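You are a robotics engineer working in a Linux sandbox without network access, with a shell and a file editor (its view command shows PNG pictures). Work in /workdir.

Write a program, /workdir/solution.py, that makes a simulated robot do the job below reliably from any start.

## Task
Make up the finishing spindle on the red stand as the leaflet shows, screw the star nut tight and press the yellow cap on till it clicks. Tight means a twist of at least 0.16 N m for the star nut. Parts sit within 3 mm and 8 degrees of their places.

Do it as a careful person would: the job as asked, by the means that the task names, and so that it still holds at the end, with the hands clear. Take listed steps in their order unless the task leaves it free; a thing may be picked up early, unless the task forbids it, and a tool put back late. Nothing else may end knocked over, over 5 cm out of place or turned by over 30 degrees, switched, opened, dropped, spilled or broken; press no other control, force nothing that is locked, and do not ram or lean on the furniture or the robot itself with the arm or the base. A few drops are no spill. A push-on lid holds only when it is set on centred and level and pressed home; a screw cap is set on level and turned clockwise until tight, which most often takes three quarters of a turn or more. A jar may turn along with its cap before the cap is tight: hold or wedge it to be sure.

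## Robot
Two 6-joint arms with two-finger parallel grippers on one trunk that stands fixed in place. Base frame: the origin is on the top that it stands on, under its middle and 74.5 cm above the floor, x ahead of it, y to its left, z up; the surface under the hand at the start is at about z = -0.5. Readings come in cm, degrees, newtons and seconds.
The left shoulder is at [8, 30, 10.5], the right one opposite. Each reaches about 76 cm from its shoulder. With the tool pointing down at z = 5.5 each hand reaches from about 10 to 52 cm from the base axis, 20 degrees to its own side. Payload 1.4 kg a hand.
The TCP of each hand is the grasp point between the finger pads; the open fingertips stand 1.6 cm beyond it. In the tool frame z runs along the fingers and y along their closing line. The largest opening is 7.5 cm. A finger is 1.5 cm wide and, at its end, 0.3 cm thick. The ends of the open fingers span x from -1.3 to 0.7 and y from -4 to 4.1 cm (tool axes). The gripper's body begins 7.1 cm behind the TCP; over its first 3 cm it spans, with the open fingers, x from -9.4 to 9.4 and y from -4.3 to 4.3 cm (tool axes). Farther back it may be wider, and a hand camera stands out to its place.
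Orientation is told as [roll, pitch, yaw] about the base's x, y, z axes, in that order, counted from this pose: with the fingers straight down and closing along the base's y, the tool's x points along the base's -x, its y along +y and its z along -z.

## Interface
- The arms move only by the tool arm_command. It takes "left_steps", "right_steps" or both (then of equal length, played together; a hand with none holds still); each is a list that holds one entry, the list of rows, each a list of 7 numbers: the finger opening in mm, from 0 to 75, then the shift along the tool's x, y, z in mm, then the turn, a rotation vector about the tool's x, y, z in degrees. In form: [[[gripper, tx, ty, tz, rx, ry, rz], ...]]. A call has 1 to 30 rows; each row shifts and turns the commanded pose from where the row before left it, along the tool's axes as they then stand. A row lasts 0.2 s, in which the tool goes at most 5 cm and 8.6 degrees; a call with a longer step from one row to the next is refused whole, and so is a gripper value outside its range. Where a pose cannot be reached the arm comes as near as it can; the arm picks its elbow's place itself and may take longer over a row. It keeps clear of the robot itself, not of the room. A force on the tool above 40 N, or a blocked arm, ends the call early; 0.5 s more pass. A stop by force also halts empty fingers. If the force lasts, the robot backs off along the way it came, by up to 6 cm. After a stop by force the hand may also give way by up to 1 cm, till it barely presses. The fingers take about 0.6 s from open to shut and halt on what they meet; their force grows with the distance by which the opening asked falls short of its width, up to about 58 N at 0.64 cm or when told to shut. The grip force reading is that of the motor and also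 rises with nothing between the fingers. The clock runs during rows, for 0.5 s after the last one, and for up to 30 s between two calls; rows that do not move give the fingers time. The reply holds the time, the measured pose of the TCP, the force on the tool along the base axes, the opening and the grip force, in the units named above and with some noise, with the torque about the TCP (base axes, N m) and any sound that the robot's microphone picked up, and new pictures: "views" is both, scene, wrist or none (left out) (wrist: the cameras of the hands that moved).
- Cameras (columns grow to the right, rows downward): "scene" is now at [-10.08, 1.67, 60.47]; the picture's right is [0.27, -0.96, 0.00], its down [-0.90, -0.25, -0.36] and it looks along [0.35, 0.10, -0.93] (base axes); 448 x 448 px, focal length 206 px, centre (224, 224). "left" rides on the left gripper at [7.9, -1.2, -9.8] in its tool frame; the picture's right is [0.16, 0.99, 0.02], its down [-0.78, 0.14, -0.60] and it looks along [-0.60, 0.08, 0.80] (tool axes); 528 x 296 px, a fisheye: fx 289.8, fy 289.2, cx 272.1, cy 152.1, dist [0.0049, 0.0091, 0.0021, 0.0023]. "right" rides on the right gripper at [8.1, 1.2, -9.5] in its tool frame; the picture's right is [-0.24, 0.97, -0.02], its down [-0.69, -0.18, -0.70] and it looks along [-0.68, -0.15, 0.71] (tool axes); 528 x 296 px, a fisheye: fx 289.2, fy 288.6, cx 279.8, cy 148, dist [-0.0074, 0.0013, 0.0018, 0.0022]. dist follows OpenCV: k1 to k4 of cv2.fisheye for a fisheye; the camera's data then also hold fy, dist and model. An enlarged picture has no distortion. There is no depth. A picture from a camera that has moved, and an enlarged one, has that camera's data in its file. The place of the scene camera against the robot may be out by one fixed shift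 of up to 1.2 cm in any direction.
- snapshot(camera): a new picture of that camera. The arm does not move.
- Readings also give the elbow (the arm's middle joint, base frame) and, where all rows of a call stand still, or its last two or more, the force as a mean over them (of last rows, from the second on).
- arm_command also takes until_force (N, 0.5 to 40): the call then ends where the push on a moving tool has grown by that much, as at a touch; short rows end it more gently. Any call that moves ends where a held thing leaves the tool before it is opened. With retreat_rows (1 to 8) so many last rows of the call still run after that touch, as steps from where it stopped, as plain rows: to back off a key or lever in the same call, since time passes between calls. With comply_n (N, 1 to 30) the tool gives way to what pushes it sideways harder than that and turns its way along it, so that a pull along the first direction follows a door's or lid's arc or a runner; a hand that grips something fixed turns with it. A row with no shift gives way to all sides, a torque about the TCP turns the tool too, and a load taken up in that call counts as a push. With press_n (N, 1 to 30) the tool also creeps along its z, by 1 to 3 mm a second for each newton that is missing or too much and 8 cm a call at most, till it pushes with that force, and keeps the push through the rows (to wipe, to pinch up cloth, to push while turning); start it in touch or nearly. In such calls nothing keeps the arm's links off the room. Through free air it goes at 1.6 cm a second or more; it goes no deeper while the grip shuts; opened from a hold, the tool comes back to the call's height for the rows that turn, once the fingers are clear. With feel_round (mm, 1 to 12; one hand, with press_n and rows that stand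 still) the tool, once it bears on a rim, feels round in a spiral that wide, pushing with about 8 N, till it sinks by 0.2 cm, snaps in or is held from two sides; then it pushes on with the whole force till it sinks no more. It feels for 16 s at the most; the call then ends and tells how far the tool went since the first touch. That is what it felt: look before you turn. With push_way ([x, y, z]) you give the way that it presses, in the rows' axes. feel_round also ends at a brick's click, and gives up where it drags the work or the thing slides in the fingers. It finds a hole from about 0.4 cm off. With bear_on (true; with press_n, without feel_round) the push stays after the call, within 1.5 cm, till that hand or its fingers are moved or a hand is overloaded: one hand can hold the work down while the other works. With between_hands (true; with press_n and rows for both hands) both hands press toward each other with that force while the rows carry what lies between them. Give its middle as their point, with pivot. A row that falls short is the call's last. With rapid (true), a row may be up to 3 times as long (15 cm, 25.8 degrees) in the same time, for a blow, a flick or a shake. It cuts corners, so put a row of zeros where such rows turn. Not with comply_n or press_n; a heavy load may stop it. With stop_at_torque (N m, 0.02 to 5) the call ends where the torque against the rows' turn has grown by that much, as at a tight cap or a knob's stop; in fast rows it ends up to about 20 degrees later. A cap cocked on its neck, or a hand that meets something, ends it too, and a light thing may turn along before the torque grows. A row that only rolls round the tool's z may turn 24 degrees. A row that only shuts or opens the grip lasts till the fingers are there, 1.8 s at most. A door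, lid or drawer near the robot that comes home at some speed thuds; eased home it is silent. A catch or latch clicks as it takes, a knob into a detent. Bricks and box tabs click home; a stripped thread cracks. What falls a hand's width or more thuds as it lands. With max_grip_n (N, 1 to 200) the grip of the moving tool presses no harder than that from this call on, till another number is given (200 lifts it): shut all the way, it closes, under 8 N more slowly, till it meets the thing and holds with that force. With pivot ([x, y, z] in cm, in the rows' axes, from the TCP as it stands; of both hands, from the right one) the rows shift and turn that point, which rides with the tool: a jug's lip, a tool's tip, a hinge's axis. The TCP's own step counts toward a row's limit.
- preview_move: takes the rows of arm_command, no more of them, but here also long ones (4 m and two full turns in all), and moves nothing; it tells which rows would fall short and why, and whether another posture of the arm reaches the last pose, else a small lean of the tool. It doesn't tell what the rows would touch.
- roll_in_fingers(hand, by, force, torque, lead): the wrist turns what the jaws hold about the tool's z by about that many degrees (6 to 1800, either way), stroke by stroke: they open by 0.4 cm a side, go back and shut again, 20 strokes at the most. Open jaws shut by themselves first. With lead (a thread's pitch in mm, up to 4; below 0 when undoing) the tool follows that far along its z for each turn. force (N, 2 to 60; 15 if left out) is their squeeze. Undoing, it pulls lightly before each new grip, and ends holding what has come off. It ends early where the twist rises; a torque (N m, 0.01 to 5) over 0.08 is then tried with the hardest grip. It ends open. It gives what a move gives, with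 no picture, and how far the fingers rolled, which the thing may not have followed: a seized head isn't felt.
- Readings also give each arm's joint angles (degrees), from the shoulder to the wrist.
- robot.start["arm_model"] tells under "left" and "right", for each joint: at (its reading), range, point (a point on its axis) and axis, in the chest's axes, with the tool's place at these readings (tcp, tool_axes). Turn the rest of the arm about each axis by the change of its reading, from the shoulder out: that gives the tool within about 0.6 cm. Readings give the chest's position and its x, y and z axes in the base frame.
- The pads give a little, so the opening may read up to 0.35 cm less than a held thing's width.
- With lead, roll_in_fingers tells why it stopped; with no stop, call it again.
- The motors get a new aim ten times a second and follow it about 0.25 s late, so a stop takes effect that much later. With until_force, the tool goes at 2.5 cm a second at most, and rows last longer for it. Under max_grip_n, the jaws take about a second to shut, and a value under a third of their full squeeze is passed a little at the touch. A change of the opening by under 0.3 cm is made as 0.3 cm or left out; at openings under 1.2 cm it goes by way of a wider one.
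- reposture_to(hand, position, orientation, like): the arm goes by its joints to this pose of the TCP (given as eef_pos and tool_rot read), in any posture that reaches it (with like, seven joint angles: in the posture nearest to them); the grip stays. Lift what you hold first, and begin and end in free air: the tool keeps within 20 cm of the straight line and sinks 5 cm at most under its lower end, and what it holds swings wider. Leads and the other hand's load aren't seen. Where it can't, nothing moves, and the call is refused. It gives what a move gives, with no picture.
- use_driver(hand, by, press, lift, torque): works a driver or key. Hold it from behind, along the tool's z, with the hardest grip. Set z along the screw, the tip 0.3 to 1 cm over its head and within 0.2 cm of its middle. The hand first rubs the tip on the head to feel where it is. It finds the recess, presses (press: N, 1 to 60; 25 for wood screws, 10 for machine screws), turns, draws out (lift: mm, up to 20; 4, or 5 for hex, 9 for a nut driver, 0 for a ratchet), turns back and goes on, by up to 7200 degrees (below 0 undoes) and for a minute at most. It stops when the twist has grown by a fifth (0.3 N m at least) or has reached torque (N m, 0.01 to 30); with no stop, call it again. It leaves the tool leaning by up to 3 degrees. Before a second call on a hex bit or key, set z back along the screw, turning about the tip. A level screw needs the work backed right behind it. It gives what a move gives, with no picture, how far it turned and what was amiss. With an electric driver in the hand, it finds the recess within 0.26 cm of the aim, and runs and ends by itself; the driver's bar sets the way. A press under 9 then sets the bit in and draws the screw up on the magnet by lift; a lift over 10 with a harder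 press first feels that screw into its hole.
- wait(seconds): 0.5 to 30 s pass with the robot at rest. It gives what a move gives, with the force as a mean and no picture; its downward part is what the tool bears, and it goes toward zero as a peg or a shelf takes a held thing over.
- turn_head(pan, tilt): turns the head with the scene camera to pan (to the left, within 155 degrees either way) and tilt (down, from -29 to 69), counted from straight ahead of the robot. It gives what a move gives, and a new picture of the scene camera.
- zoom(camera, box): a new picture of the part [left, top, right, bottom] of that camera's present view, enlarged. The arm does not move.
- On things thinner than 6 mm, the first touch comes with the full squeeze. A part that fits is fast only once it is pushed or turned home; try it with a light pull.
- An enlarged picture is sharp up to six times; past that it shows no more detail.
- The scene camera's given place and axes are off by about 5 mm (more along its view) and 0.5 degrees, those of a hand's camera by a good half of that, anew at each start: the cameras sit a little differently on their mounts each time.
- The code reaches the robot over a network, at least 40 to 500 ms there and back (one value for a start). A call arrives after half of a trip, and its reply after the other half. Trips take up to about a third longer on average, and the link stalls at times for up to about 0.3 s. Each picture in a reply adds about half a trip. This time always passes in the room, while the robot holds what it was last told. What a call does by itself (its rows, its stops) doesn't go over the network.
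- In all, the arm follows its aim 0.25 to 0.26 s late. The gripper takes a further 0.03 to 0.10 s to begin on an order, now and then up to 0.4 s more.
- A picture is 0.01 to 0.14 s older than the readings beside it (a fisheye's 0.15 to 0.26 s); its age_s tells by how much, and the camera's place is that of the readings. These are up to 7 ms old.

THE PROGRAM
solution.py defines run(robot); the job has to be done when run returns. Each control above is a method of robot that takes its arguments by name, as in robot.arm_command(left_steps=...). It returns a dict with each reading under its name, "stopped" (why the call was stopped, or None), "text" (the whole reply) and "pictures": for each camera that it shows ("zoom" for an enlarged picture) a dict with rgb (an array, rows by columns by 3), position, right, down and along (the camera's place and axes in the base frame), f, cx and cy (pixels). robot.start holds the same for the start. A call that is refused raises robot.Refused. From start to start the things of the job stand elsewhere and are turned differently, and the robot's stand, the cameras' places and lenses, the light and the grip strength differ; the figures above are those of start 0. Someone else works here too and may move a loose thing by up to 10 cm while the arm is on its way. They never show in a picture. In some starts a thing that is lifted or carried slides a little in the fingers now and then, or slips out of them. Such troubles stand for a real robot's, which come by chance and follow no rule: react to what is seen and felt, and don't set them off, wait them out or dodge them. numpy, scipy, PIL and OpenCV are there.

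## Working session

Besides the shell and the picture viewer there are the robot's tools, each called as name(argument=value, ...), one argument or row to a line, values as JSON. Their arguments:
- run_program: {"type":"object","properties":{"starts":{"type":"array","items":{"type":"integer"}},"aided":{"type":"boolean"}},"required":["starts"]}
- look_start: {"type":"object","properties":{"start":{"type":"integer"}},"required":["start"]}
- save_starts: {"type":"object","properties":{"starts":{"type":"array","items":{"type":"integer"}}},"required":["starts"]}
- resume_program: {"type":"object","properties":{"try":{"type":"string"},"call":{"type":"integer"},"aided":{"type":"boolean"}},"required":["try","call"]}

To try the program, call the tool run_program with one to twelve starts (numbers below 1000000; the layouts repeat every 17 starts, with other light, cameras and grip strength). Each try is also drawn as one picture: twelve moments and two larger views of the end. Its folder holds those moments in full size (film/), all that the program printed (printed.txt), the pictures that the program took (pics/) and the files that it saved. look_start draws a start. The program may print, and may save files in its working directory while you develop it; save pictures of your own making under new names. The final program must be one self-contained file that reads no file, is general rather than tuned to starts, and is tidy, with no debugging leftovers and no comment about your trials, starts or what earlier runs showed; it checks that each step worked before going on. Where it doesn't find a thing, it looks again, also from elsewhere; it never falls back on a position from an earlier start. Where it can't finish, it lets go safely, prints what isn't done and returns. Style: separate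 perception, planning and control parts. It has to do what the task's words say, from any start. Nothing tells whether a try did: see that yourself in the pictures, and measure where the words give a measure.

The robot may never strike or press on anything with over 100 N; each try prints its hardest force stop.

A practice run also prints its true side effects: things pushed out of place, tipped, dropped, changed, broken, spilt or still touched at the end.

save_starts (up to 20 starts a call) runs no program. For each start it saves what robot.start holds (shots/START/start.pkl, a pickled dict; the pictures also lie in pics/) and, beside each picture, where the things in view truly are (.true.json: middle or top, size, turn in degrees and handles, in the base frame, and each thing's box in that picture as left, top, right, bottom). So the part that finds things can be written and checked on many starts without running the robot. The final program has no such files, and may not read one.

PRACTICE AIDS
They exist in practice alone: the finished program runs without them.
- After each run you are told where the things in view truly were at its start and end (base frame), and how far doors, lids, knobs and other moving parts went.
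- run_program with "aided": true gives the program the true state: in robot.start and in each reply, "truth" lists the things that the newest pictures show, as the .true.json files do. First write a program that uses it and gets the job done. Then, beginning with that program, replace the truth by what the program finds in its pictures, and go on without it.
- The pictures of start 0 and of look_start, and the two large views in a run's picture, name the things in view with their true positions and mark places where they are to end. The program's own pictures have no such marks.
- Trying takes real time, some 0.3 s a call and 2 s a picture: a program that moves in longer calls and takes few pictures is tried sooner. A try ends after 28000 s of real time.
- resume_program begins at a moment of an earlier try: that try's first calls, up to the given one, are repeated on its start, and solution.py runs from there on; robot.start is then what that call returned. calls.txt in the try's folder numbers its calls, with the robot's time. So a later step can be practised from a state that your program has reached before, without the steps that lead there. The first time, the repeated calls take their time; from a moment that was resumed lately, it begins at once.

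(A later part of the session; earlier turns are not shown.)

```bash
cd /workdir && cat dev/h_control.py dev/i_job.py
```

```text
# ======================================================================================
# Control
# ======================================================================================


class Trouble(Exception):
    """A step did not work."""


class Link:
    """The robot, with its newest readings and what it has heard."""

    def __init__(self, robot):
        self.robot, self.readings, self.sounds = robot, robot.start, []

    def call(self, control, **arguments):
        try:
            reply = getattr(self.robot, control)(**arguments)
        except self.robot.Refused as refusal:
            raise Trouble(f"{control} was refused: {refusal}") from refusal
        if "left_eef_pos" in reply:
            self.readings = reply
            self.sounds += [line for line in reply["text"].splitlines() if line.startswith("heard")]
        return reply

    def heard_click(self):
        return any(word in sound for sound in self.sounds for word in ("snap", "click"))

    def zoom(self, camera, view, pixel, half):
        half = int(np.clip(half, 37, view.size.min() / 2 - 1))
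        u, v = np.clip(pixel, half, view.size - 1 - half).astype(int).tolist()
        return View(self.call("zoom", camera=camera, box=[u - half, v - half, u + half, v + half])["pictures"]["zoom"])


class Head:
    """The scene camera. Its views are placed as the calibration has it, once there is one."""

    TILT = 62

    def __init__(self, link):
        self.link, self.calibration, self.pan, self.whole = link, None, None, None

    def placed(self, view):
        return view.seen_from(view.pose.shifted(self.calibration.scene_shift())) if self.calibration else view

    def face(self, pan):
        if pan != self.pan:
            self.whole = View(self.link.call("turn_head", pan=float(pan), tilt=self.TILT)["pictures"]["scene"])
            self.pan = pan
        return self.placed(self.whole)

    def look(self, points, margin, pan=0):
        """An enlarged picture of some points with a margin (cm) around them."""
        view, middle = self.face(pan), np.mean(points, 0)
        pixels = view.project(points)
        low, high = pixels.min(0), pixels.max(0)
        half = (high - low).max() / 2 + margin * view.pixels_per_cm(middle)
        return self.placed(self.link.zoom("scene", view, (low + high) / 2, half))


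class Arm:
    """One arm. Friction makes each joint stop short of its order, so orders lead by the lag last seen that way."""

    FRICTION = np.array([0.5, 1.0, 1.1, 1.3, 0.9, 0.7])
    BACKLASH = np.array([0.16, 0.04, 0.03, 0.1, 0.18, 0.1])
    STIFFNESS = np.radians([80, 80, 80, 10, 10, 10])
    NOTICED = np.array([0.06, 0.06, 0.06, 0.15, 0.15, 0.4])

    def __init__(self, link, hand, calibration):
        self.link, self.hand, self.kin, self.calibration = link, hand, ARMS[hand], calibration
        self.goal = self.order = self.motors()
        self.side = np.zeros(6)
        self.lags = np.array([-self.FRICTION, self.FRICTION])
        self.opening, self.grasp = OPEN, None
        view = View(link.robot.start["pictures"][hand])
        self.mount = self.kin.pose(self.order).inverse() @ view.pose
        fingers = sight_fingers(view.seen_from(self.mount), self.reading("grip_width"))
        self.lens = view.seen_from(self.mount.shifted(-fingers.pose.p))

    def reading(self, name):
        return self.link.readings[f"{self.hand}_{name}"]

    def motors(self):
        R = Rotation.from_euler("xyz", self.reading("tool_rot"), degrees=True).as_matrix() @ TOOL_DOWN
        return self.kin.joints(np.array(self.reading("eef_pos")), R)

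    def true(self, q):
        return q + self.calibration.joint_error(self.hand, q)

    def slack(self):
        return self.BACKLASH * self.side

    @property
    def joints(self):
        return self.true(self.motors() - self.slack())

    @property
    def pose(self):
        return self.kin.pose(self.joints)

    @property
    def aim(self):
        return self.kin.pose(self.true(self.goal))

    @property
    def miss(self):
        return self.pose.p - self.aim.p

    @property
    def holding(self):
        return bool(self.grasp) and self.reading("grip_width") > 0.7 * self.grasp.width

    def balls(self):
        balls = hand_balls(self.reading("grip_width"))
        return np.vstack([balls, self.grasp.balls()]) if self.grasp else balls

    def lead(self):
        return self.slack() + self.lags[0] + (self.lags[1] - self.lags[0]) * (self.side + 1) / 2

    def rows(self, orders, length=4.8, angle=8.3):
        rows, last = [], self.kin.pose(self.order)
        for order in orders:
            for pose in last.steps_to(self.kin.pose(order), length, angle):
                step, last = last.inverse() @ pose, pose
                rows.append([10.0 * float(self.opening), *(10 * step.p).tolist(), *to_rotvec(step.R).tolist()])
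        return rows

    def send(self, orders, **options):
        orders = np.clip(orders, self.kin.low, self.kin.high)
        rows, self.order = self.rows(orders), orders[-1]
        for first in range(0, len(rows), 30):
            reply = self.link.call("arm_command", **{f"{self.hand}_steps": [rows[first:first + 30]]}, **options)
            if reply["stopped"] or "out of reach" in reply["text"]:
                self.rest()
                raise Trouble(f"the {self.hand} arm did not finish a move: {reply['stopped'] or 'out of reach'}")

    def rest(self):
        """Order the arm to just where it is."""
        self.order = np.clip(self.motors(), self.kin.low, self.kin.high)
        pose = self.kin.pose(self.order)
        self.link.call("reposture_to", hand=self.hand, position=pose.p.tolist(), like=list(self.reading("joint angles")),
                       orientation=Rotation.from_matrix(pose.R @ TOOL_DOWN).as_euler("xyz", degrees=True).tolist())
        self.goal, self.side = self.motors(), np.zeros(6)

    def can_follow(self, path):
        """Whether the robot's own checks let the arm pass through these true joint angles."""
        rows = self.rows(path - self.calibration.joint_error(self.hand, np.array(path)), 1e3, 1e3)
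        return "short" not in self.link.call("preview_move", **{f"{self.hand}_steps": [rows]})["text"]

    def follow(self, path, free=True, extra=0.0, **options):
        """Pass through true joint angles, a row for each. A move that ends in free air renews the lags."""
        if not np.isfinite(path).all():
            raise Trouble(f"a pose is beyond the {self.hand} arm's reach")
        orders = []
        for q in path - self.calibration.joint_error(self.hand, path):
            self.side, self.goal = np.clip(self.side + 12 * (q - self.goal), -1, 1), q
            orders.append(q + self.lead() + extra)
        self.send(orders + orders[-1:] * 2, **options)
        if free:
            self.renew_lags()

    def renew_lags(self):
        lag = np.clip(self.order - self.motors(), -3.5 * self.FRICTION, 3.5 * self.FRICTION)
        self.lags = np.where([self.side == -1, self.side == 1], lag, self.lags)

    def move(self, target, speed=1.5, **options):
        self.follow(self.kin.along(self.aim.steps_to(target, speed, 3 * speed)), **options)

    def swing(self, way):
        path = [self.true(self.goal)]
        for q in way:
            shares = np.linspace(0, 1, int(np.abs((q - path[-1]) / [4, 3, 4, 5, 5, 6]).max()) + 4)[1:, None]
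            path += list(path[-1] + (q - path[-1]) * (shares - np.sin(2 * np.pi * shares) / 10))
        self.follow(np.array(path))
        if np.linalg.norm(self.miss) > 3.5:
            raise Trouble(f"the {self.hand} arm did not get where it was sent")

    def settle(self, tolerance):
        for _ in range(8):
            error = self.goal + self.slack() - self.motors()
            if np.linalg.norm(self.miss * [1, 1, 0.5]) < tolerance and np.abs(error).max() < 1:
                return
            self.side = np.where(np.abs(error) > self.NOTICED, np.sign(error), self.side)
            self.send([self.goal + self.lead()] * 2)
            self.renew_lags()

    def press(self, point, force):
        """Bear down on a point with about this force."""
        q = self.true(self.goal)
        self.follow(q[None], free=False, extra=self.kin.torques(q, point, -force * UP) / self.STIFFNESS)

    def grip(self, opening, force=200):
        self.opening = opening
        self.send([self.order], max_grip_n=force)
        return self.reading("grip_width")

    def look(self, point, size):
        """An enlarged picture, about size across, of the surroundings of a point."""
        view = self.lens.seen_from(self.pose @ self.lens.pose)
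        half = view.f[0] * np.arctan2(size / 2, np.linalg.norm(point - view.pose.p))
        return self.link.zoom(self.hand, view, view.project(point), half).seen_from(view.pose)

    def learn(self, sighting, landmark, spread):
        """Calibrate by a sighting just made; it is returned as it lies after that."""
        seen, eye, world = self.pose.inverse() @ sighting.pose, self.lens.pose.p, self.calibration.world
        self.calibration.learn(self.hand, self.motors() - self.slack(), eye, seen, landmark, spread)
        seen = Pose(eye + (seen.p - eye) * world.scale / sighting.scale, seen.R)
        return replace(sighting, pose=self.pose @ seen, scale=world.scale)


# ======================================================================================
# The job
# ======================================================================================


class Fitter:
    """What one arm can do on the bench."""

    PARKED = (10, -40, 105, 42, 0, 0)
    TIGHT = 0.3
    NUT_GRIP = 15

    def __init__(self, arm, other, world):
        self.arm, self.other, self.world = arm, other, world

    def planner(self, target=None):
        return Planner(self.world, self.arm.hand, self.other.joints, target)

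    def way_to(self, pose):
        arm = self.arm
        return self.planner().route(arm.joints, arm.kin.joints(pose.p, pose.R), arm.balls())

    def can_visit(self, poses):
        """Whether the robot's own checks let the hand travel to the first of a few poses and go on to the others."""
        way = self.way_to(poses[0]) or []
        legs = [np.linspace(a, b, 24 // len(way)) for a, b in itertools.pairwise([self.arm.joints] + way)]
        return bool(way) and self.arm.can_follow(np.vstack(legs + [self.arm.kin.along(poses)]))

    def can_take(self, part, grasp, azimuth, leeway):
        self.arm.opening = grasp.opening
        shifts = [5 * UP, 0 * UP, *lifted(polygon(leeway, 4, bearing(part.pose.p)), 0)]
        return self.can_visit([grasp.at(part.pose.p + shift, azimuth) for shift in shifts])

    def travel(self, pose):
        arm = self.arm
        arm.rest()
        way = self.way_to(pose)
        if not way:
            raise Trouble(f"the {arm.hand} arm has no free way")
        arm.swing(way)

    def park(self, swing=0):
        """Draw the arm up and back, where it hides little of the bench; swing turns it outwards."""
        q = np.array(self.PARKED, float)
        q[0] = (q[0] + swing) * np.sign(self.arm.kin.base[1])
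        if np.abs(self.arm.joints - q).max() > 8:
            self.travel(self.arm.kin.pose(q))

    def go_and_face(self, poses, points):
        poses = self.planner().viewpoints(poses, self.arm.lens, points, self.arm.balls(), self.arm.grasp)
        if not poses:
            raise Trouble(f"the {self.arm.hand} hand has no place to look from")
        self.travel(next((pose for pose in poses[:12] if self.can_visit([pose])), poses[0]))

    def spindle_points(self):
        return self.world.tip + np.vstack([lifted(polygon(1.5, 6), z) for z in (0.5, -2, -4.5)])

    def see_spindle(self, doubt):
        """Where the spindle's tip is for this hand as it now stands."""
        arm, world = self.arm, self.world
        guess = Sighting(spindle_shape(world.stack), Pose(world.tip, world.stand.R), world.scale)
        spins = range(0, 60, 6) if NUT in world.stack else (0,)
        found = sight_close(arm.look(world.tip - 2.5 * UP, 7.5 + 2 * doubt), guess, doubt, spins)
        if found.support < 0.35:
            raise Trouble("the hand's camera does not make out the spindle")
        return arm.learn(found, world.tip, Calibration.ON_SHAFT if len(world.stack) < 6 else Calibration.ON_STACK).pose

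    def study_spindle(self):
        """Sight the spindle from several sides, which shows how far the arm's joints are out; returns whether it did."""
        world, seen = self.world, False
        radial = bearing(world.tip - self.arm.kin.base)
        for swerve, tilt, back, aside in [(0, 36, 5, 0), (25, 44, 1, 0), (0, 34, 1, 6), (0, 34, 1, -6), (-25, 44, 1, 0)]:
            with suppress(Trouble):
                self.go_and_face([Pose(world.tip + turn(2, azimuth) @ [-back - more, aside, 3.5 if seen else 5.5],
                                       hand_axes(azimuth, tilt + lean))
                                  for azimuth in (radial + swerve, radial + swerve / 2)
                                  for more in (0, 4) for lean in (0, -6, 8)], self.spindle_points())
                self.see_spindle(1.2 if seen else 3.0)
                seen = True
        self.park()
        return seen

    def look_down_on(self, place):
        poses = [Pose(place, hand_axes(azimuth, tilt)) @ Pose(np.array([distance / 2 - 3, 0, -distance]))
                 for distance, tilt in [(22, 15), (17, 5), (13, -5)] for azimuth in self.planner().azimuths(place, 20)]
        self.arm.opening = OPEN
        self.go_and_face(poses, place + lifted(polygon(6, 8), 0))
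        return self.arm.look(place, 32)

    def see_part(self, part, doubt):
        arm, kind = self.arm, part.kind
        view = arm.look(part.pose.p + kind.height / 2 * UP, 2 * (kind.radius + doubt) + 0.5)
        guess = Sighting(kind.shape, part.pose, self.world.scale)
        found = sight_close(view, guess, doubt, (-10, 0, 10) if kind is NUT and doubt > 1 else (0,))
        return sight_bore(view, found) if kind in WHEELS else found

    def see_held(self):
        """Renew the grasp by where the part now sits in the fingers."""
        arm, kind = self.arm, self.arm.grasp.kind
        if not arm.holding:
            raise Trouble(f"the {kind.name} is not in the fingers")
        guess = arm.grasp.part(arm.pose)
        found = sight_held(arm.look(guess.point(kind.height / 2), 2 * kind.radius + 2.5), replace(guess, scale=self.world.scale))
        if found.support < 0.35:
            raise Trouble(f"the {kind.name} does not sit in the fingers as it should")
        arm.grasp = Grasp.seen(kind, found, arm.pose)
        return arm.grasp

    def pick(self, part, grasp, azimuth):
        arm, kind = self.arm, part.kind
        part.approaches.append((arm.hand, azimuth))
        arm.grip(grasp.opening)
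        self.go_and_face([grasp.at(part.pose.p + height * UP - back * heading(azimuth), azimuth, pivot)
                          for pivot in (0, -8, -16, 10, 20) for height, back in [(6.5, 0), (6.5, 2.5), (6.5, 5), (5, 0)]],
                         part.pose.p + lifted(polygon(kind.grip_radius + 2, 8), kind.height - 0.8))
        seen = part
        for doubt, height in ((3.0, 2.0), (0.8, 0.8)):
            found = self.see_part(seen, doubt)
            if found.support < 0.4:
                self.world.forget(part)
                raise Trouble(f"the {kind.name} is not where it was seen")
            found = arm.learn(found, part.pose.p, Calibration.ON_TABLE)
            seen = Part(kind, Pose(found.pose.p, turn(2, found.pose.yaw)))
            if kind.six_sided:
                azimuth += wrap(seen.pose.yaw - azimuth, 60)
                part.pose, part.turn_known = Pose(part.pose.p, seen.pose.R), True
                if self.planner(part).table_costs(grasp, part.pose.p, [azimuth])[0] == np.inf:
                    raise Trouble(f"the {kind.name} cannot be taken from this side")
            arm.move(grasp.at(seen.pose.p + height * UP, azimuth))
        arm.settle(0.15)
        arm.move(grasp.at(seen.pose.p, azimuth), 0.5, free=False)
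        self.take(grasp, kind.force)
        self.world.forget(part)
        arm.move(grasp.at(seen.pose.p + 3 * UP, azimuth), 1.0)
        self.see_held()

    def take(self, grasp, force):
        if abs(self.arm.grip(0, force) - grasp.width) > 0.65:
            self.arm.grip(grasp.opening)
            raise Trouble(f"the fingers did not close on the {grasp.kind.name}")
        self.arm.grasp = grasp

    def let_go(self):
        grasp, self.arm.grasp = self.arm.grasp, None
        self.arm.grip(grasp.opening)

    def set_down(self, place):
        arm, grasp = self.arm, self.arm.grasp
        _, azimuth = self.planner().setting_down(grasp, place)
        self.travel(grasp.at(place + 5 * UP, azimuth))
        arm.move(grasp.at(place, azimuth), 0.7, free=False)
        self.let_go()
        self.world.loose.append(Part(grasp.kind, Pose(place, turn(2, azimuth + grasp.twist))))
        arm.move(grasp.at(place + 5 * UP, azimuth))

    def come_clear(self):
        """After a mishap, rise off the table or the spindle. Fingers that have lost their part open first."""
        arm, world = self.arm, self.world
        if arm.grasp and not arm.holding:
            self.let_go()
        at_spindle = np.linalg.norm((arm.pose.p - world.tip)[:2]) < 3
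        rise = (world.tip[2] + 3 if at_spindle else world.table + 6) + 3 * arm.holding - arm.pose.p[2]
        if rise > 1:
            arm.rest()
            arm.move(arm.aim.shifted(rise * UP))

    def put_down_here(self):
        """Lower the held part until it meets something, and let go."""
        arm = self.arm
        with suppress(Trouble):
            arm.rest()
            arm.move(arm.aim.shifted((self.world.table - arm.grasp.part(arm.pose).pose.p[2]) * UP), 0.5, until_force=8)
        self.let_go()
        arm.move(arm.aim.shifted(5 * UP))

    def hover(self):
        """Bring the held part upright over the spindle's tip; returns the tip and the hand's azimuth."""
        arm, world = self.arm, self.world
        grasp = arm.grasp
        cost, azimuth = self.planner().mounting(grasp)
        if cost == np.inf:
            raise Trouble(f"the {grasp.kind.name} cannot be put on as it is held")
        if grasp.kind in WHEELS:
            poses = [grasp.at(world.tip + 2.5 * UP + turn(2, azimuth) @ [-back, aside, 0], azimuth, pivot)
                     for back in (1, 4) for pivot in (0, -7) for aside in (7, -7, 8.5, -8.5, 10, -10, 12, -12)]
        else:
            poses = [grasp.at(world.tip + HOVER * UP, azimuth)]
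        self.go_and_face(poses, self.spindle_points())
        tip = self.see_spindle(1.0).p
        arm.move(grasp.at(tip + HOVER * UP, azimuth))
        if grasp.kind not in WHEELS:
            tip = self.see_spindle(0.5).p
        grasp = self.see_held()
        if grasp.kind in WHEELS:
            azimuth += wrap(world.stand.yaw - grasp.twist - azimuth, 60)
        arm.move(grasp.at(tip + UP, azimuth), 0.5)
        arm.settle(0.08 if grasp.kind in (NUT, CAP) else 0.15)
        return tip, azimuth

    def lower(self, tip, azimuth, depth, pivot=0.0):
        """Lower the held part until its underside is at depth from the tip; returns by how much it fell short."""
        self.arm.move(self.arm.grasp.at(tip + depth * UP, azimuth, pivot), 0.7, free=False)
        return self.arm.miss[2]

    def thread(self):
        """Slip the held part over the spindle's tip; returns the tip and the hand's azimuth.

        A narrow bore may land on the tip's rim. It is then lifted and set down again, a little elsewhere each time.
        """
        arm, kind = self.arm, self.arm.grasp.kind
        depth, entered = (-1.5, -0.65) if kind is CAP else (-1.8, -0.8)
        for spread in (0.03, 0.05, 0.08):
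            tip, azimuth = self.hover()
            grasp, drift = arm.grasp, np.zeros(3)
            for touch in range(10 if kind in (NUT, CAP) else 2):
                spot = tip + spread * touch ** 0.5 * heading(137.5 * touch) - drift
                if depth + self.lower(spot, azimuth, depth) < entered:
                    if abs(self.see_held().tilt - grasp.tilt) < 12:
                        arm.grasp = grasp
                        return tip, azimuth
                    break
                drift += (arm.miss * [1, 1, 0] - drift) / (touch + 1.5)
                arm.move(grasp.at(spot + 0.6 * UP, azimuth), 0.7)
            arm.move(grasp.at(tip + 3 * UP, azimuth))
            self.see_held()
        raise Trouble(f"the {kind.name} does not go over the spindle's tip")

    def slide_down(self, tip, azimuth):
        """Take a threaded part down the shaft to its seat, let go and come off the spindle."""
        arm, world = self.arm, self.world
        grasp, seat = arm.grasp, world.seat[2] - world.tip[2]
        _, pivot, gap = (0, 0, 0.4 * (grasp.kind is NUT)) if grasp.kind in (NUT, CAP) else self.planner().lowering(grasp, azimuth)
        entered = max(THREADED, seat + gap)
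        try:
            for swerve in (0, 3, -3, 6, -6, 10, -10, 16, -16, 30, -30):
                if self.lower(tip, azimuth + swerve, entered) < 1.2:
                    azimuth += swerve
                    break
            if seat + gap < THREADED:
                for depth in np.linspace(THREADED, seat + gap, int((THREADED - seat - gap) / 4) + 2):
                    if self.lower(tip, azimuth, depth, pivot) > 1.8:
                        break
        finally:
            self.let_go()
            arm.move(grasp.at(tip + entered * UP, azimuth, pivot))
            arm.move(grasp.at(tip + HOVER * UP, azimuth, pivot / 2))

    def mount(self):
        self.slide_down(*self.thread())

    @contextmanager
    def around(self, grasp, place, azimuth):
        """Sight a part that is on the spindle and yield its pose; afterwards let go and come off the spindle."""
        arm, world, kind = self.arm, self.world, grasp.kind
        arm.grip(grasp.opening)
        over = grasp.at(world.tip + HOVER * UP, azimuth)
        self.travel(over)
        view = arm.look(place + kind.height / 2 * UP, 2 * kind.radius + 3)
        found = sight_close(view, Sighting(kind.shape, Pose(place), world.scale), 1.2, range(0, 60, 6 if kind is NUT else 60))
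        if found.support < 0.35:
            raise Trouble(f"the hand's camera does not make out the {kind.name} on the spindle")
        try:
            yield found.pose
        finally:
            arm.rest()
            arm.grasp = None
            arm.grip(grasp.opening)
            arm.move(arm.aim.shifted(UP))
            arm.move(over)

    def twist(self, grasp, place, start):
        """Grip the nut and turn it a little, slowly; returns the largest twist (N m) that it took."""
        arm, moments = self.arm, []
        for ahead in (5, 0, -2, -4, -6, -8, -10):
            arm.move(grasp.at(place, start + ahead), free=ahead >= 0)
            moments.append(arm.reading("moment")[2])
            if ahead == 0:
                self.take(grasp, self.NUT_GRIP)
        return max(moments[2:]) - moments[1]

    def tighten(self, grasp, place, azimuth):
        """Run the nut down in strokes of a sixth of a turn until it stops, then measure the twist that it takes."""
        arm, end = self.arm, azimuth - 30
        for _ in range(5):
            with self.around(grasp, place, azimuth) as nut:
                place = np.append(nut.p[:2], self.world.seat[2] + 0.45)
                if self.twist(grasp, place, azimuth + 3 + wrap(nut.yaw - azimuth - 3, 60)) > self.TIGHT:
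                    return
                with suppress(Trouble):
                    for _ in range(50):
                        arm.move(grasp.at(place, end), 2.6, free=False, stop_at_torque=self.TIGHT)
                        self.let_go()
                        arm.move(grasp.at(place, end + 60), 2.6)
                        self.take(grasp, self.NUT_GRIP)
        raise Trouble("the star nut does not come tight")

    def press_home(self, grasp, place, azimuth):
        """Press the cap down, harder and harder, until it clicks."""
        arm = self.arm
        with self.around(grasp, place, azimuth) as cap:
            arm.move(grasp.at(cap.p + 0.3 * UP, azimuth), 0.7)
            arm.settle(0.12)
            self.take(grasp, 40)
            arm.move(grasp.at(cap.p - 0.5 * UP, azimuth), 0.7, free=False)
            for force in range(4, 35, 3):
                arm.press(cap.p, force)
                if arm.link.heard_click():
                    return
        raise Trouble("the cap did not click")

    def reseat(self, grasp, place, azimuth):
        """Take hold of a part that hangs on the spindle and work it down."""
        with self.around(grasp, place, azimuth) as part:
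            self.arm.move(grasp.at(part.p, azimuth), 0.7)
            self.take(grasp, grasp.kind.force)
            self.slide_down(np.append(part.p[:2], self.world.tip[2]), azimuth)
```

```bash
cd /workdir && cat dev/j_job.py dev/e_world.py
```

```text
class Surveyor:
    """Finds things with the scene camera, and keeps the world up to date."""

    TILES = {0: [(47, 0), (7, 0), (47, 42), (47, -42), (12, 44), (12, -44)], 25: [(28, 62)], -25: [(28, -62)],
             90: [(-3, 0), (5, 46)], -90: [(-3, 0), (5, -46)]}
    SURE = 0.52

    def __init__(self, head):
        self.head, self.fitters, self.grey = head, [], None
        stand = self.find_stand()
        self.world = World(Pose(stand.pose.p, turn(2, stand.pose.yaw)), stand.scale)
        self.calibration = Calibration(self.world, head.whole.pose.p)
        self.find_leaflet()

    def find_stand(self):
        for pan in (0, 45, -45):
            for place in red_patches(self.head.face(pan))[:3]:
                found = sight_stand(self.head.look([place + 9 * UP], 14, pan), place)
                if found.support > 0.45:
                    return found
        raise Trouble("the red stand is not to be seen")

    def find_leaflet(self):
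        """Locate the leaflet; returns a view of the whole page."""
        for pan in (0, 45, -45):
            guesses = leaflet_guesses(self.head.face(pan), self.world.stand.p)
            found = sight_leaflet(self.head.look(page_corners(guesses[0]), 4, pan), guesses)
            if found.support > 0.4:
                view = self.head.look(page_corners(found), 1, pan)
                self.world.leaflet = sight_leaflet(view, [found])
                return view
        raise Trouble("the leaflet is not to be seen")

    def take_stock(self):
        """With the arms out of the view, sight the stand and the leaflet again; returns the parts in their order."""
        self.clear_view()
        world, stand = self.world, self.find_stand()
        world.stand, world.scale = Pose(stand.pose.p, turn(2, stand.pose.yaw)), stand.scale
        self.calibration.begin(self.head.whole.pose.p)
        self.head.calibration = self.calibration
        self.grey = colour_at(self.head.whole, world.stand.p + lifted(polygon(12, 60), 0))
        return read_leaflet(self.find_leaflet(), world.leaflet)

    def clear_view(self, swing=0):
        for fitter in self.fitters:
            fitter.park(swing)

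    def missing(self, kinds):
        return [kind for kind in dict.fromkeys(kinds) if len(self.world.parts(kind)) < kinds.count(kind)]

    def close_up(self, part):
        """Renew a part's pose by an enlarged picture; returns its likeness."""
        kind, (swing, pan) = part.kind, part.lookout
        self.clear_view(swing)
        view = self.head.look([part.pose.p + UP], kind.radius + 3, pan)
        found = sight_loose(view, kind, part.pose.p, self.world.scale, 2)
        score = likeness(view, kind, found, self.grey)
        if score > self.SURE and not (part.turn_known and np.linalg.norm(found.pose.p - part.pose.p) < 0.7):
            found = sight_bore(view, found) if kind in WHEELS else found
            part.pose, part.turn_known = Pose(found.pose.p, turn(2, found.pose.yaw)), False
        return score

    def adopt(self, spotted, kinds, confirm):
        """Add spotted parts of the missing kinds to the world."""
        world = self.world
        for score, part in distinct(spotted):
            taken = any(part.overlaps(other) for other in world.loose) or np.linalg.norm(part.pose.p - world.stand.p) < 4
            if part.kind in self.missing(kinds) and score > 0.33 and not taken and confirm(score, part):
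                world.loose.append(part)

    def scan(self, kinds, tiles, swing=0, pan=0):
        world, spotted = self.world, []
        for x, y in tiles if self.missing(kinds) else ():
            self.clear_view(swing)
            cells = grid(np.array([x, y, world.table]), 5)
            view = self.head.look([cells.mean(0)], 28, pan)
            spotted += [(score, replace(part, lookout=(swing, pan)))
                        for score, part in spot_parts(view, self.missing(kinds), cells, world.scale, self.grey)
                        if not world.hides(part.pose.p, view.pose.p)]
        self.adopt(spotted, kinds, lambda score, part: self.close_up(part) > self.SURE)

    def scan_by_hand(self, kinds, place):
        for fitter in sorted(self.fitters, key=lambda fitter: np.linalg.norm(place - fitter.arm.kin.base)):
            if self.missing(kinds):
                with suppress(Trouble):
                    spotted = spot_parts(fitter.look_down_on(place), self.missing(kinds), grid(place, 5, 6), self.world.scale, None)
                    self.adopt(spotted, kinds, lambda score, part: score > self.SURE)
                fitter.park()

    def search(self, kinds):
        """Look over the bench for those of these parts whose places are not known, past the arms on either side."""
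        for swing, (pan, tiles) in itertools.product((0, -50, 35), self.TILES.items()):
            with suppress(Trouble):
                self.scan(kinds, tiles, swing, pan)

    def locate(self, kind):
        """The loose parts of a kind, seen afresh. One that is gone is looked for from more and more sides."""
        world = self.world
        self.clear_view()
        eye = self.head.face(0).pose.p
        for part in world.parts(kind):
            hidden = any(world.hides(point, eye) for point in part.pose.p + lifted(polygon(kind.radius, 6), 0))
            if not hidden and self.close_up(part) < self.SURE:
                world.forget(part)
        if world.last_place is not None:
            self.scan([kind], [world.last_place[:2]])
            self.scan_by_hand([kind], world.last_place)
        self.search([kind])
        for place in [world.stand.p + 15 * heading(bearing(world.stand.p - eye)), (14, 46), (14, -46)]:
            self.scan_by_hand([kind], np.append(place[:2], world.table))
        self.clear_view()
        if self.missing([kind]):
            raise Trouble(f"the {kind.name} is nowhere to be seen")
        return world.parts(kind)

    def height_on_spindle(self, kind, expected):
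        """How far above its seat the next part sits on the spindle, or None if it is not on it."""
        world = self.world
        self.clear_view()
        view = self.head.look([world.seat, world.tip], kind.radius + 1.5)
        found = sight_on_spindle(view, kind, world)
        return found.pose.p[2] - world.seat[2] if likeness(view, kind, found, self.grey) > (0.25 if expected else 0.5) else None


class Job:
    ATTEMPTS = 6
    RELAY = 12

    def __init__(self, robot):
        link = Link(robot)
        self.surveyor = Surveyor(Head(link))
        self.world = world = self.surveyor.world
        arms = [Arm(link, hand, self.surveyor.calibration) for hand in HANDS]
        self.fitters = self.surveyor.fitters = [Fitter(arm, other, world) for arm, other in (arms, arms[::-1])
                                                if not world.behind_leaflet(arm.pose.p, world.tip)]
        self.order = self.surveyor.take_stock()

    def best_pick(self, parts, to_mount):
        """The best way to take one of these parts: (cost, fitter, part, grasp, azimuth)."""
        options = [(cost + risk, leeway, fitter, part, grasp, azimuth) for part in parts for fitter in self.fitters
                   for cost, grasp, azimuth in fitter.planner(part).picks(part, to_mount)
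                   for leeway, risk in [(1.5, 0), (0.7, 8)]]
        for cost, leeway, fitter, *pick in sorted(options, key=itemgetter(0))[:80]:
            if fitter.can_take(*pick, leeway):
                return cost, fitter, *pick
        return np.inf, None, None, None, None

    def planners(self, stack):
        """For each arm, a planner for the bench with nothing on it but this stack."""
        return [Planner(replace(self.world, loose=[], stack=stack), fitter.arm.hand) for fitter in self.fitters]

    def below(self, kind):
        """The stack that the next part of this kind goes on."""
        return self.order[:self.order.index(kind, len(self.world.stack))]

    def put_aside(self, fitter):
        """Set the held part down on the bare mat, where it will be easy to take when its turn comes."""
        world, grasp, kind = self.world, fitter.arm.grasp, fitter.arm.grasp.kind
        later = [Planner(replace(world, stack=self.below(kind)), taker.arm.hand) for taker in self.fitters]
        takers = [(planner, *planner.best_grasp(kind)) for planner in later]
        places = grid(np.array([32, fitter.arm.kin.base[1] / 2, world.table]), 14, 4)
        edges = Edges(self.surveyor.head.look(places, 6))
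        options = [(100 + fitter.planner().setting_down(grasp, world.last_place)[0], world.last_place)]
        for place in places:
            cost = 10 * clutter(edges, place, kind.radius + 1.5, self.surveyor.grey)
            if cost < 12 and world.vacant(place, kind.radius + 2.5):
                cost += min(mounting + planner.setting_down(usual, place)[0] for planner, mounting, usual in takers)
                options.append((cost + fitter.planner().setting_down(grasp, place)[0], place))
        cost, place = min(options, key=itemgetter(0))
        if cost == np.inf:
            raise Trouble(f"there is no free place for the {kind.name}")
        fitter.set_down(place)

    def relay(self, parts, cost):
        """Move one of these parts if that saves much of the cost of mounting it; returns whether it did."""
        kind = parts[0].kind
        saving = cost - min(planner.best_grasp(kind)[0] for planner in self.planners(self.below(kind))) - self.RELAY
        moving, fitter, *pick = self.best_pick(parts if saving > 0 else [], False)
        if moving < saving:
            fitter.pick(*pick)
            self.put_aside(fitter)
        return moving < saving

    def make_room(self, kind, stack):
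        """Move a part that would be hard to take once this stack overhangs it."""
        for attempt in range(3):
            with self.recovering():
                for part in self.surveyor.locate(kind) if attempt else self.world.parts(kind):
                    self.surveyor.clear_view()
                    self.relay([part], min([np.inf] + [pick[0] for later in self.planners(stack) for pick in later.picks(part)]))
                return

    def fetch(self, kind):
        """Get a part into the hand that can mount it, by way of a better place on the table if need be."""
        parts = self.surveyor.locate(kind)
        cost, fitter, *pick = self.best_pick(parts, True)
        if self.relay(parts, cost):
            cost, fitter, *pick = self.best_pick(self.surveyor.locate(kind), True)
        if not fitter:
            raise Trouble(f"the {kind.name} is out of reach")
        fitter.pick(*pick)
        return fitter

    @contextmanager
    def recovering(self):
        """Should a step fail, get the hands clear and empty, so that it can be tried again."""
        try:
            yield
        except Trouble as trouble:
            print(f"Setback: {trouble}.")
            for fitter in 2 * self.fitters:
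                with suppress(Trouble):
                    fitter.come_clear()
                with suppress(Trouble):
                    if fitter.arm.holding:
                        self.put_aside(fitter)
            for fitter in self.fitters:
                if fitter.arm.holding:
                    fitter.put_down_here()

    def finish(self, kind, height):
        """Bring home a part that is on the spindle."""
        place = self.world.seat + height * UP
        (cost, grasp, azimuth), fitter = min(((fitter.planner().regrip(kind, place), fitter) for fitter in self.fitters),
                                             key=lambda option: option[0][0])
        if cost == np.inf:
            raise Trouble(f"no hand gets at the {kind.name} on the spindle")
        {NUT: fitter.tighten, CAP: fitter.press_home}.get(kind, fitter.reseat)(grasp, place, azimuth)

    def fit(self, kind):
        """Put the next part on the spindle, and see that it sits on its seat and is fast."""
        height, fast = None, kind not in (NUT, CAP)
        for _ in range(self.ATTEMPTS):
            expected = height is not None
            with self.recovering():
                if expected:
                    self.finish(kind, height)
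                    fast = True
                else:
                    self.fetch(kind).mount()
                    expected = True
            height = self.surveyor.height_on_spindle(kind, expected)
            if fast and height is not None and height < 1.2:
                self.world.stack.append(kind)
                return
        raise Trouble(f"the {kind.name} could not be put on")

    def work(self):
        try:
            self.surveyor.search(self.order)
            self.fitters = [fitter for fitter in self.fitters if fitter.study_spindle() or fitter.study_spindle()]
            if not self.fitters:
                raise Trouble("no hand gets at the spindle")
            for step, kind in enumerate(self.order[2:], 2):
                self.make_room(kind, self.order[:step])
            for kind in self.order:
                self.fit(kind)
        except Trouble as trouble:
            left = ", ".join(kind.name for kind in self.order[len(self.world.stack):])
            raise Trouble(f"{trouble}; still to be fitted: {left}") from trouble


def run(robot):
    try:
        Job(robot).work()
    except Trouble as trouble:
        print(f"The spindle is not made up: {trouble}.")
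    else:
        print("The spindle is made up: the star nut is tight and the cap has clicked.")


# ======================================================================================
# Perception: what is known of the bench, and of the robot's own errors
# ======================================================================================


@dataclass(eq=False)
class Part:
    """A loose part. Its lookout is the parked arms' swing and the head's pan with which it can be seen."""

    kind: Kind
    pose: Pose
    lookout: tuple = (0, 0)
    turn_known: bool = False
    approaches: list = field(default_factory=list)

    def overlaps(self, other):
        return np.linalg.norm((self.pose.p - other.pose.p)[:2]) < 0.85 * (self.kind.radius + other.kind.radius)


@dataclass
class World:
    """The stand's x axis points at a corner of its shaft. Stand and parts share one scale."""

    stand: Pose
    scale: float
    leaflet: Sighting = None
    loose: list = field(default_factory=list)
    stack: list = field(default_factory=list)
    last_place: np.ndarray = None

    @property
    def table(self):
        return self.stand.p[2]

    @property
    def tip(self):
        return self.stand.p + TIP * self.scale * UP

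    @property
    def seat(self):
        """Where the next part comes to rest."""
        return self.stand.p + (COLLAR + sum(kind.height for kind in self.stack)) * self.scale * UP

    def parts(self, kind):
        return [part for part in self.loose if part.kind is kind]

    def forget(self, part):
        self.loose.remove(part)
        self.last_place = part.pose.p

    def behind_leaflet(self, point, eye):
        a, b = self.leaflet.pose.inverse()([point, eye]) / self.leaflet.scale
        x, y, _ = a + (b - a) * a[2] / (a[2] - b[2])
        return a[2] * b[2] < 0 and abs(x) < 0.5 and 0 < y < LEAFLET_SIZE[1]

    def hides(self, point, eye):
        """Whether the leaflet or the stack lies in the line of sight."""
        z = COLLAR
        for kind in self.stack:
            z += kind.height
            share = (self.table + z * self.scale - point[2]) / (eye[2] - point[2])
            if 0.1 < share < 1 and np.linalg.norm((point + share * (eye - point) - self.stand.p)[:2]) < kind.radius:
                return True
        return self.behind_leaflet(point, eye)

    def vacant(self, place, radius):
        gaps = [np.linalg.norm(place - part.pose.p) - part.kind.radius for part in self.loose]
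        return min(gaps + [np.linalg.norm(place - self.stand.p) - 12]) > radius and not self.behind_leaflet(place, self.tip)

    def relative(self, point):
        return (point - self.stand.p) / self.scale

    def correct(self, stand, scale):
        """Adopt a better place and size of the stand; all that was found relative to it goes along."""
        for thing in self.loose + [self.leaflet]:
            thing.pose = Pose(stand.p + scale * self.relative(thing.pose.p), thing.pose.R)
        self.leaflet.scale *= scale / self.scale
        self.stand, self.scale = stand, scale


class Calibration:
    """Reconciles the hand cameras' sightings with the scene camera's.

    Unknown are the stand's place, turn and scale, and for each arm the offsets of its joints and their sag.
    """

    SPREAD = np.array([5, 5, 1, 1.5, 0.1] + 2 * [2.5, 2, 2.5, 2.5, 2.5, 2.5, 0.8, 0.8, 0.8])
    ON_TABLE = np.array([0.45, 0.45, 0.1, 0.6, 0.6, np.inf])
    ON_SHAFT = np.array([0.08, 0.08, 0.08, 1.0, 1.0, 1.5])
    ON_STACK = np.array([0.08, 0.08, 0.12, 1.0, 1.0, np.inf])

    def __init__(self, world, scene_camera):
        self.world = world
        self.begin(scene_camera)

    def begin(self, scene_camera):
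        """Start out from the stand as the scene camera saw it from this place."""
        world = self.world
        self.scene_camera, self.scene_relative = scene_camera, world.relative(scene_camera)
        self.prior = np.concatenate([world.stand.p, [world.stand.yaw, world.scale], np.zeros(18)])
        self.values = self.prior.copy()
        self.records = {hand: [] for hand in HANDS}

    def scene_shift(self, values=None):
        values = self.values if values is None else values
        return values[:3] + values[4] * self.scene_relative - self.scene_camera

    def joint_error(self, hand, q, values=None):
        """True less read joint angles."""
        own = (self.values if values is None else values)[5:].reshape(2, 9)[HANDS.index(hand)]
        leans = np.sin(np.radians(np.cumsum(q[..., 1:4], -1)))
        loads = leans @ np.array([[0.7, 0, 0], [0.5, 0.8, 0], [0.2, 0.3, 1]])
        return own[:6] + (loads * own[6:]) @ np.eye(6)[1:4]

    def misfit(self, values):
        rows = []
        for hand in (hand for hand in HANDS if self.records[hand]):
            q, eye, sight, axes, landmark, spread = map(np.array, zip(*self.records[hand]))
            *_, tcp, R = ARMS[hand].chain(q + self.joint_error(hand, q, values))
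            place = tcp + np.einsum("nij,nj->ni", R, eye + values[4] * sight) - values[:3] - values[4] * landmark
            axes = R @ axes
            spin = wrap(bearing(axes[..., 0]) - values[3], 60)
            rows.append(np.column_stack([place, np.degrees(axes[:, :2, 2]), spin]) / spread)
        return np.concatenate([(values - self.prior) / self.SPREAD, self.scene_shift(values) / 0.8, *np.vstack(rows)])

    def learn(self, hand, q, eye, seen, landmark, spread):
        """Take in a sighting (seen, and the eye that saw it, in the tool frame) at the read joint angles q."""
        sight = (seen.p - eye) / self.world.scale
        self.records[hand].append((q, eye, sight, seen.R, self.world.relative(landmark), spread))
        for round_ in range(5):
            misfit = self.misfit(self.values)
            weight = 1 / np.sqrt(1 + (misfit / 3) ** 2 * (round_ > 0))
            weight[:len(self.prior) + 3] = 1
            slopes = np.column_stack([(self.misfit(self.values + 1e-3 * step) - misfit) / 1e-3
                                      for step in np.diag(self.SPREAD)])
            self.values -= self.SPREAD * np.linalg.lstsq(slopes * weight[:, None], misfit * weight, rcond=None)[0]
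        self.world.correct(Pose(self.values[:3].copy(), turn(2, self.values[3])), self.values[4])
```

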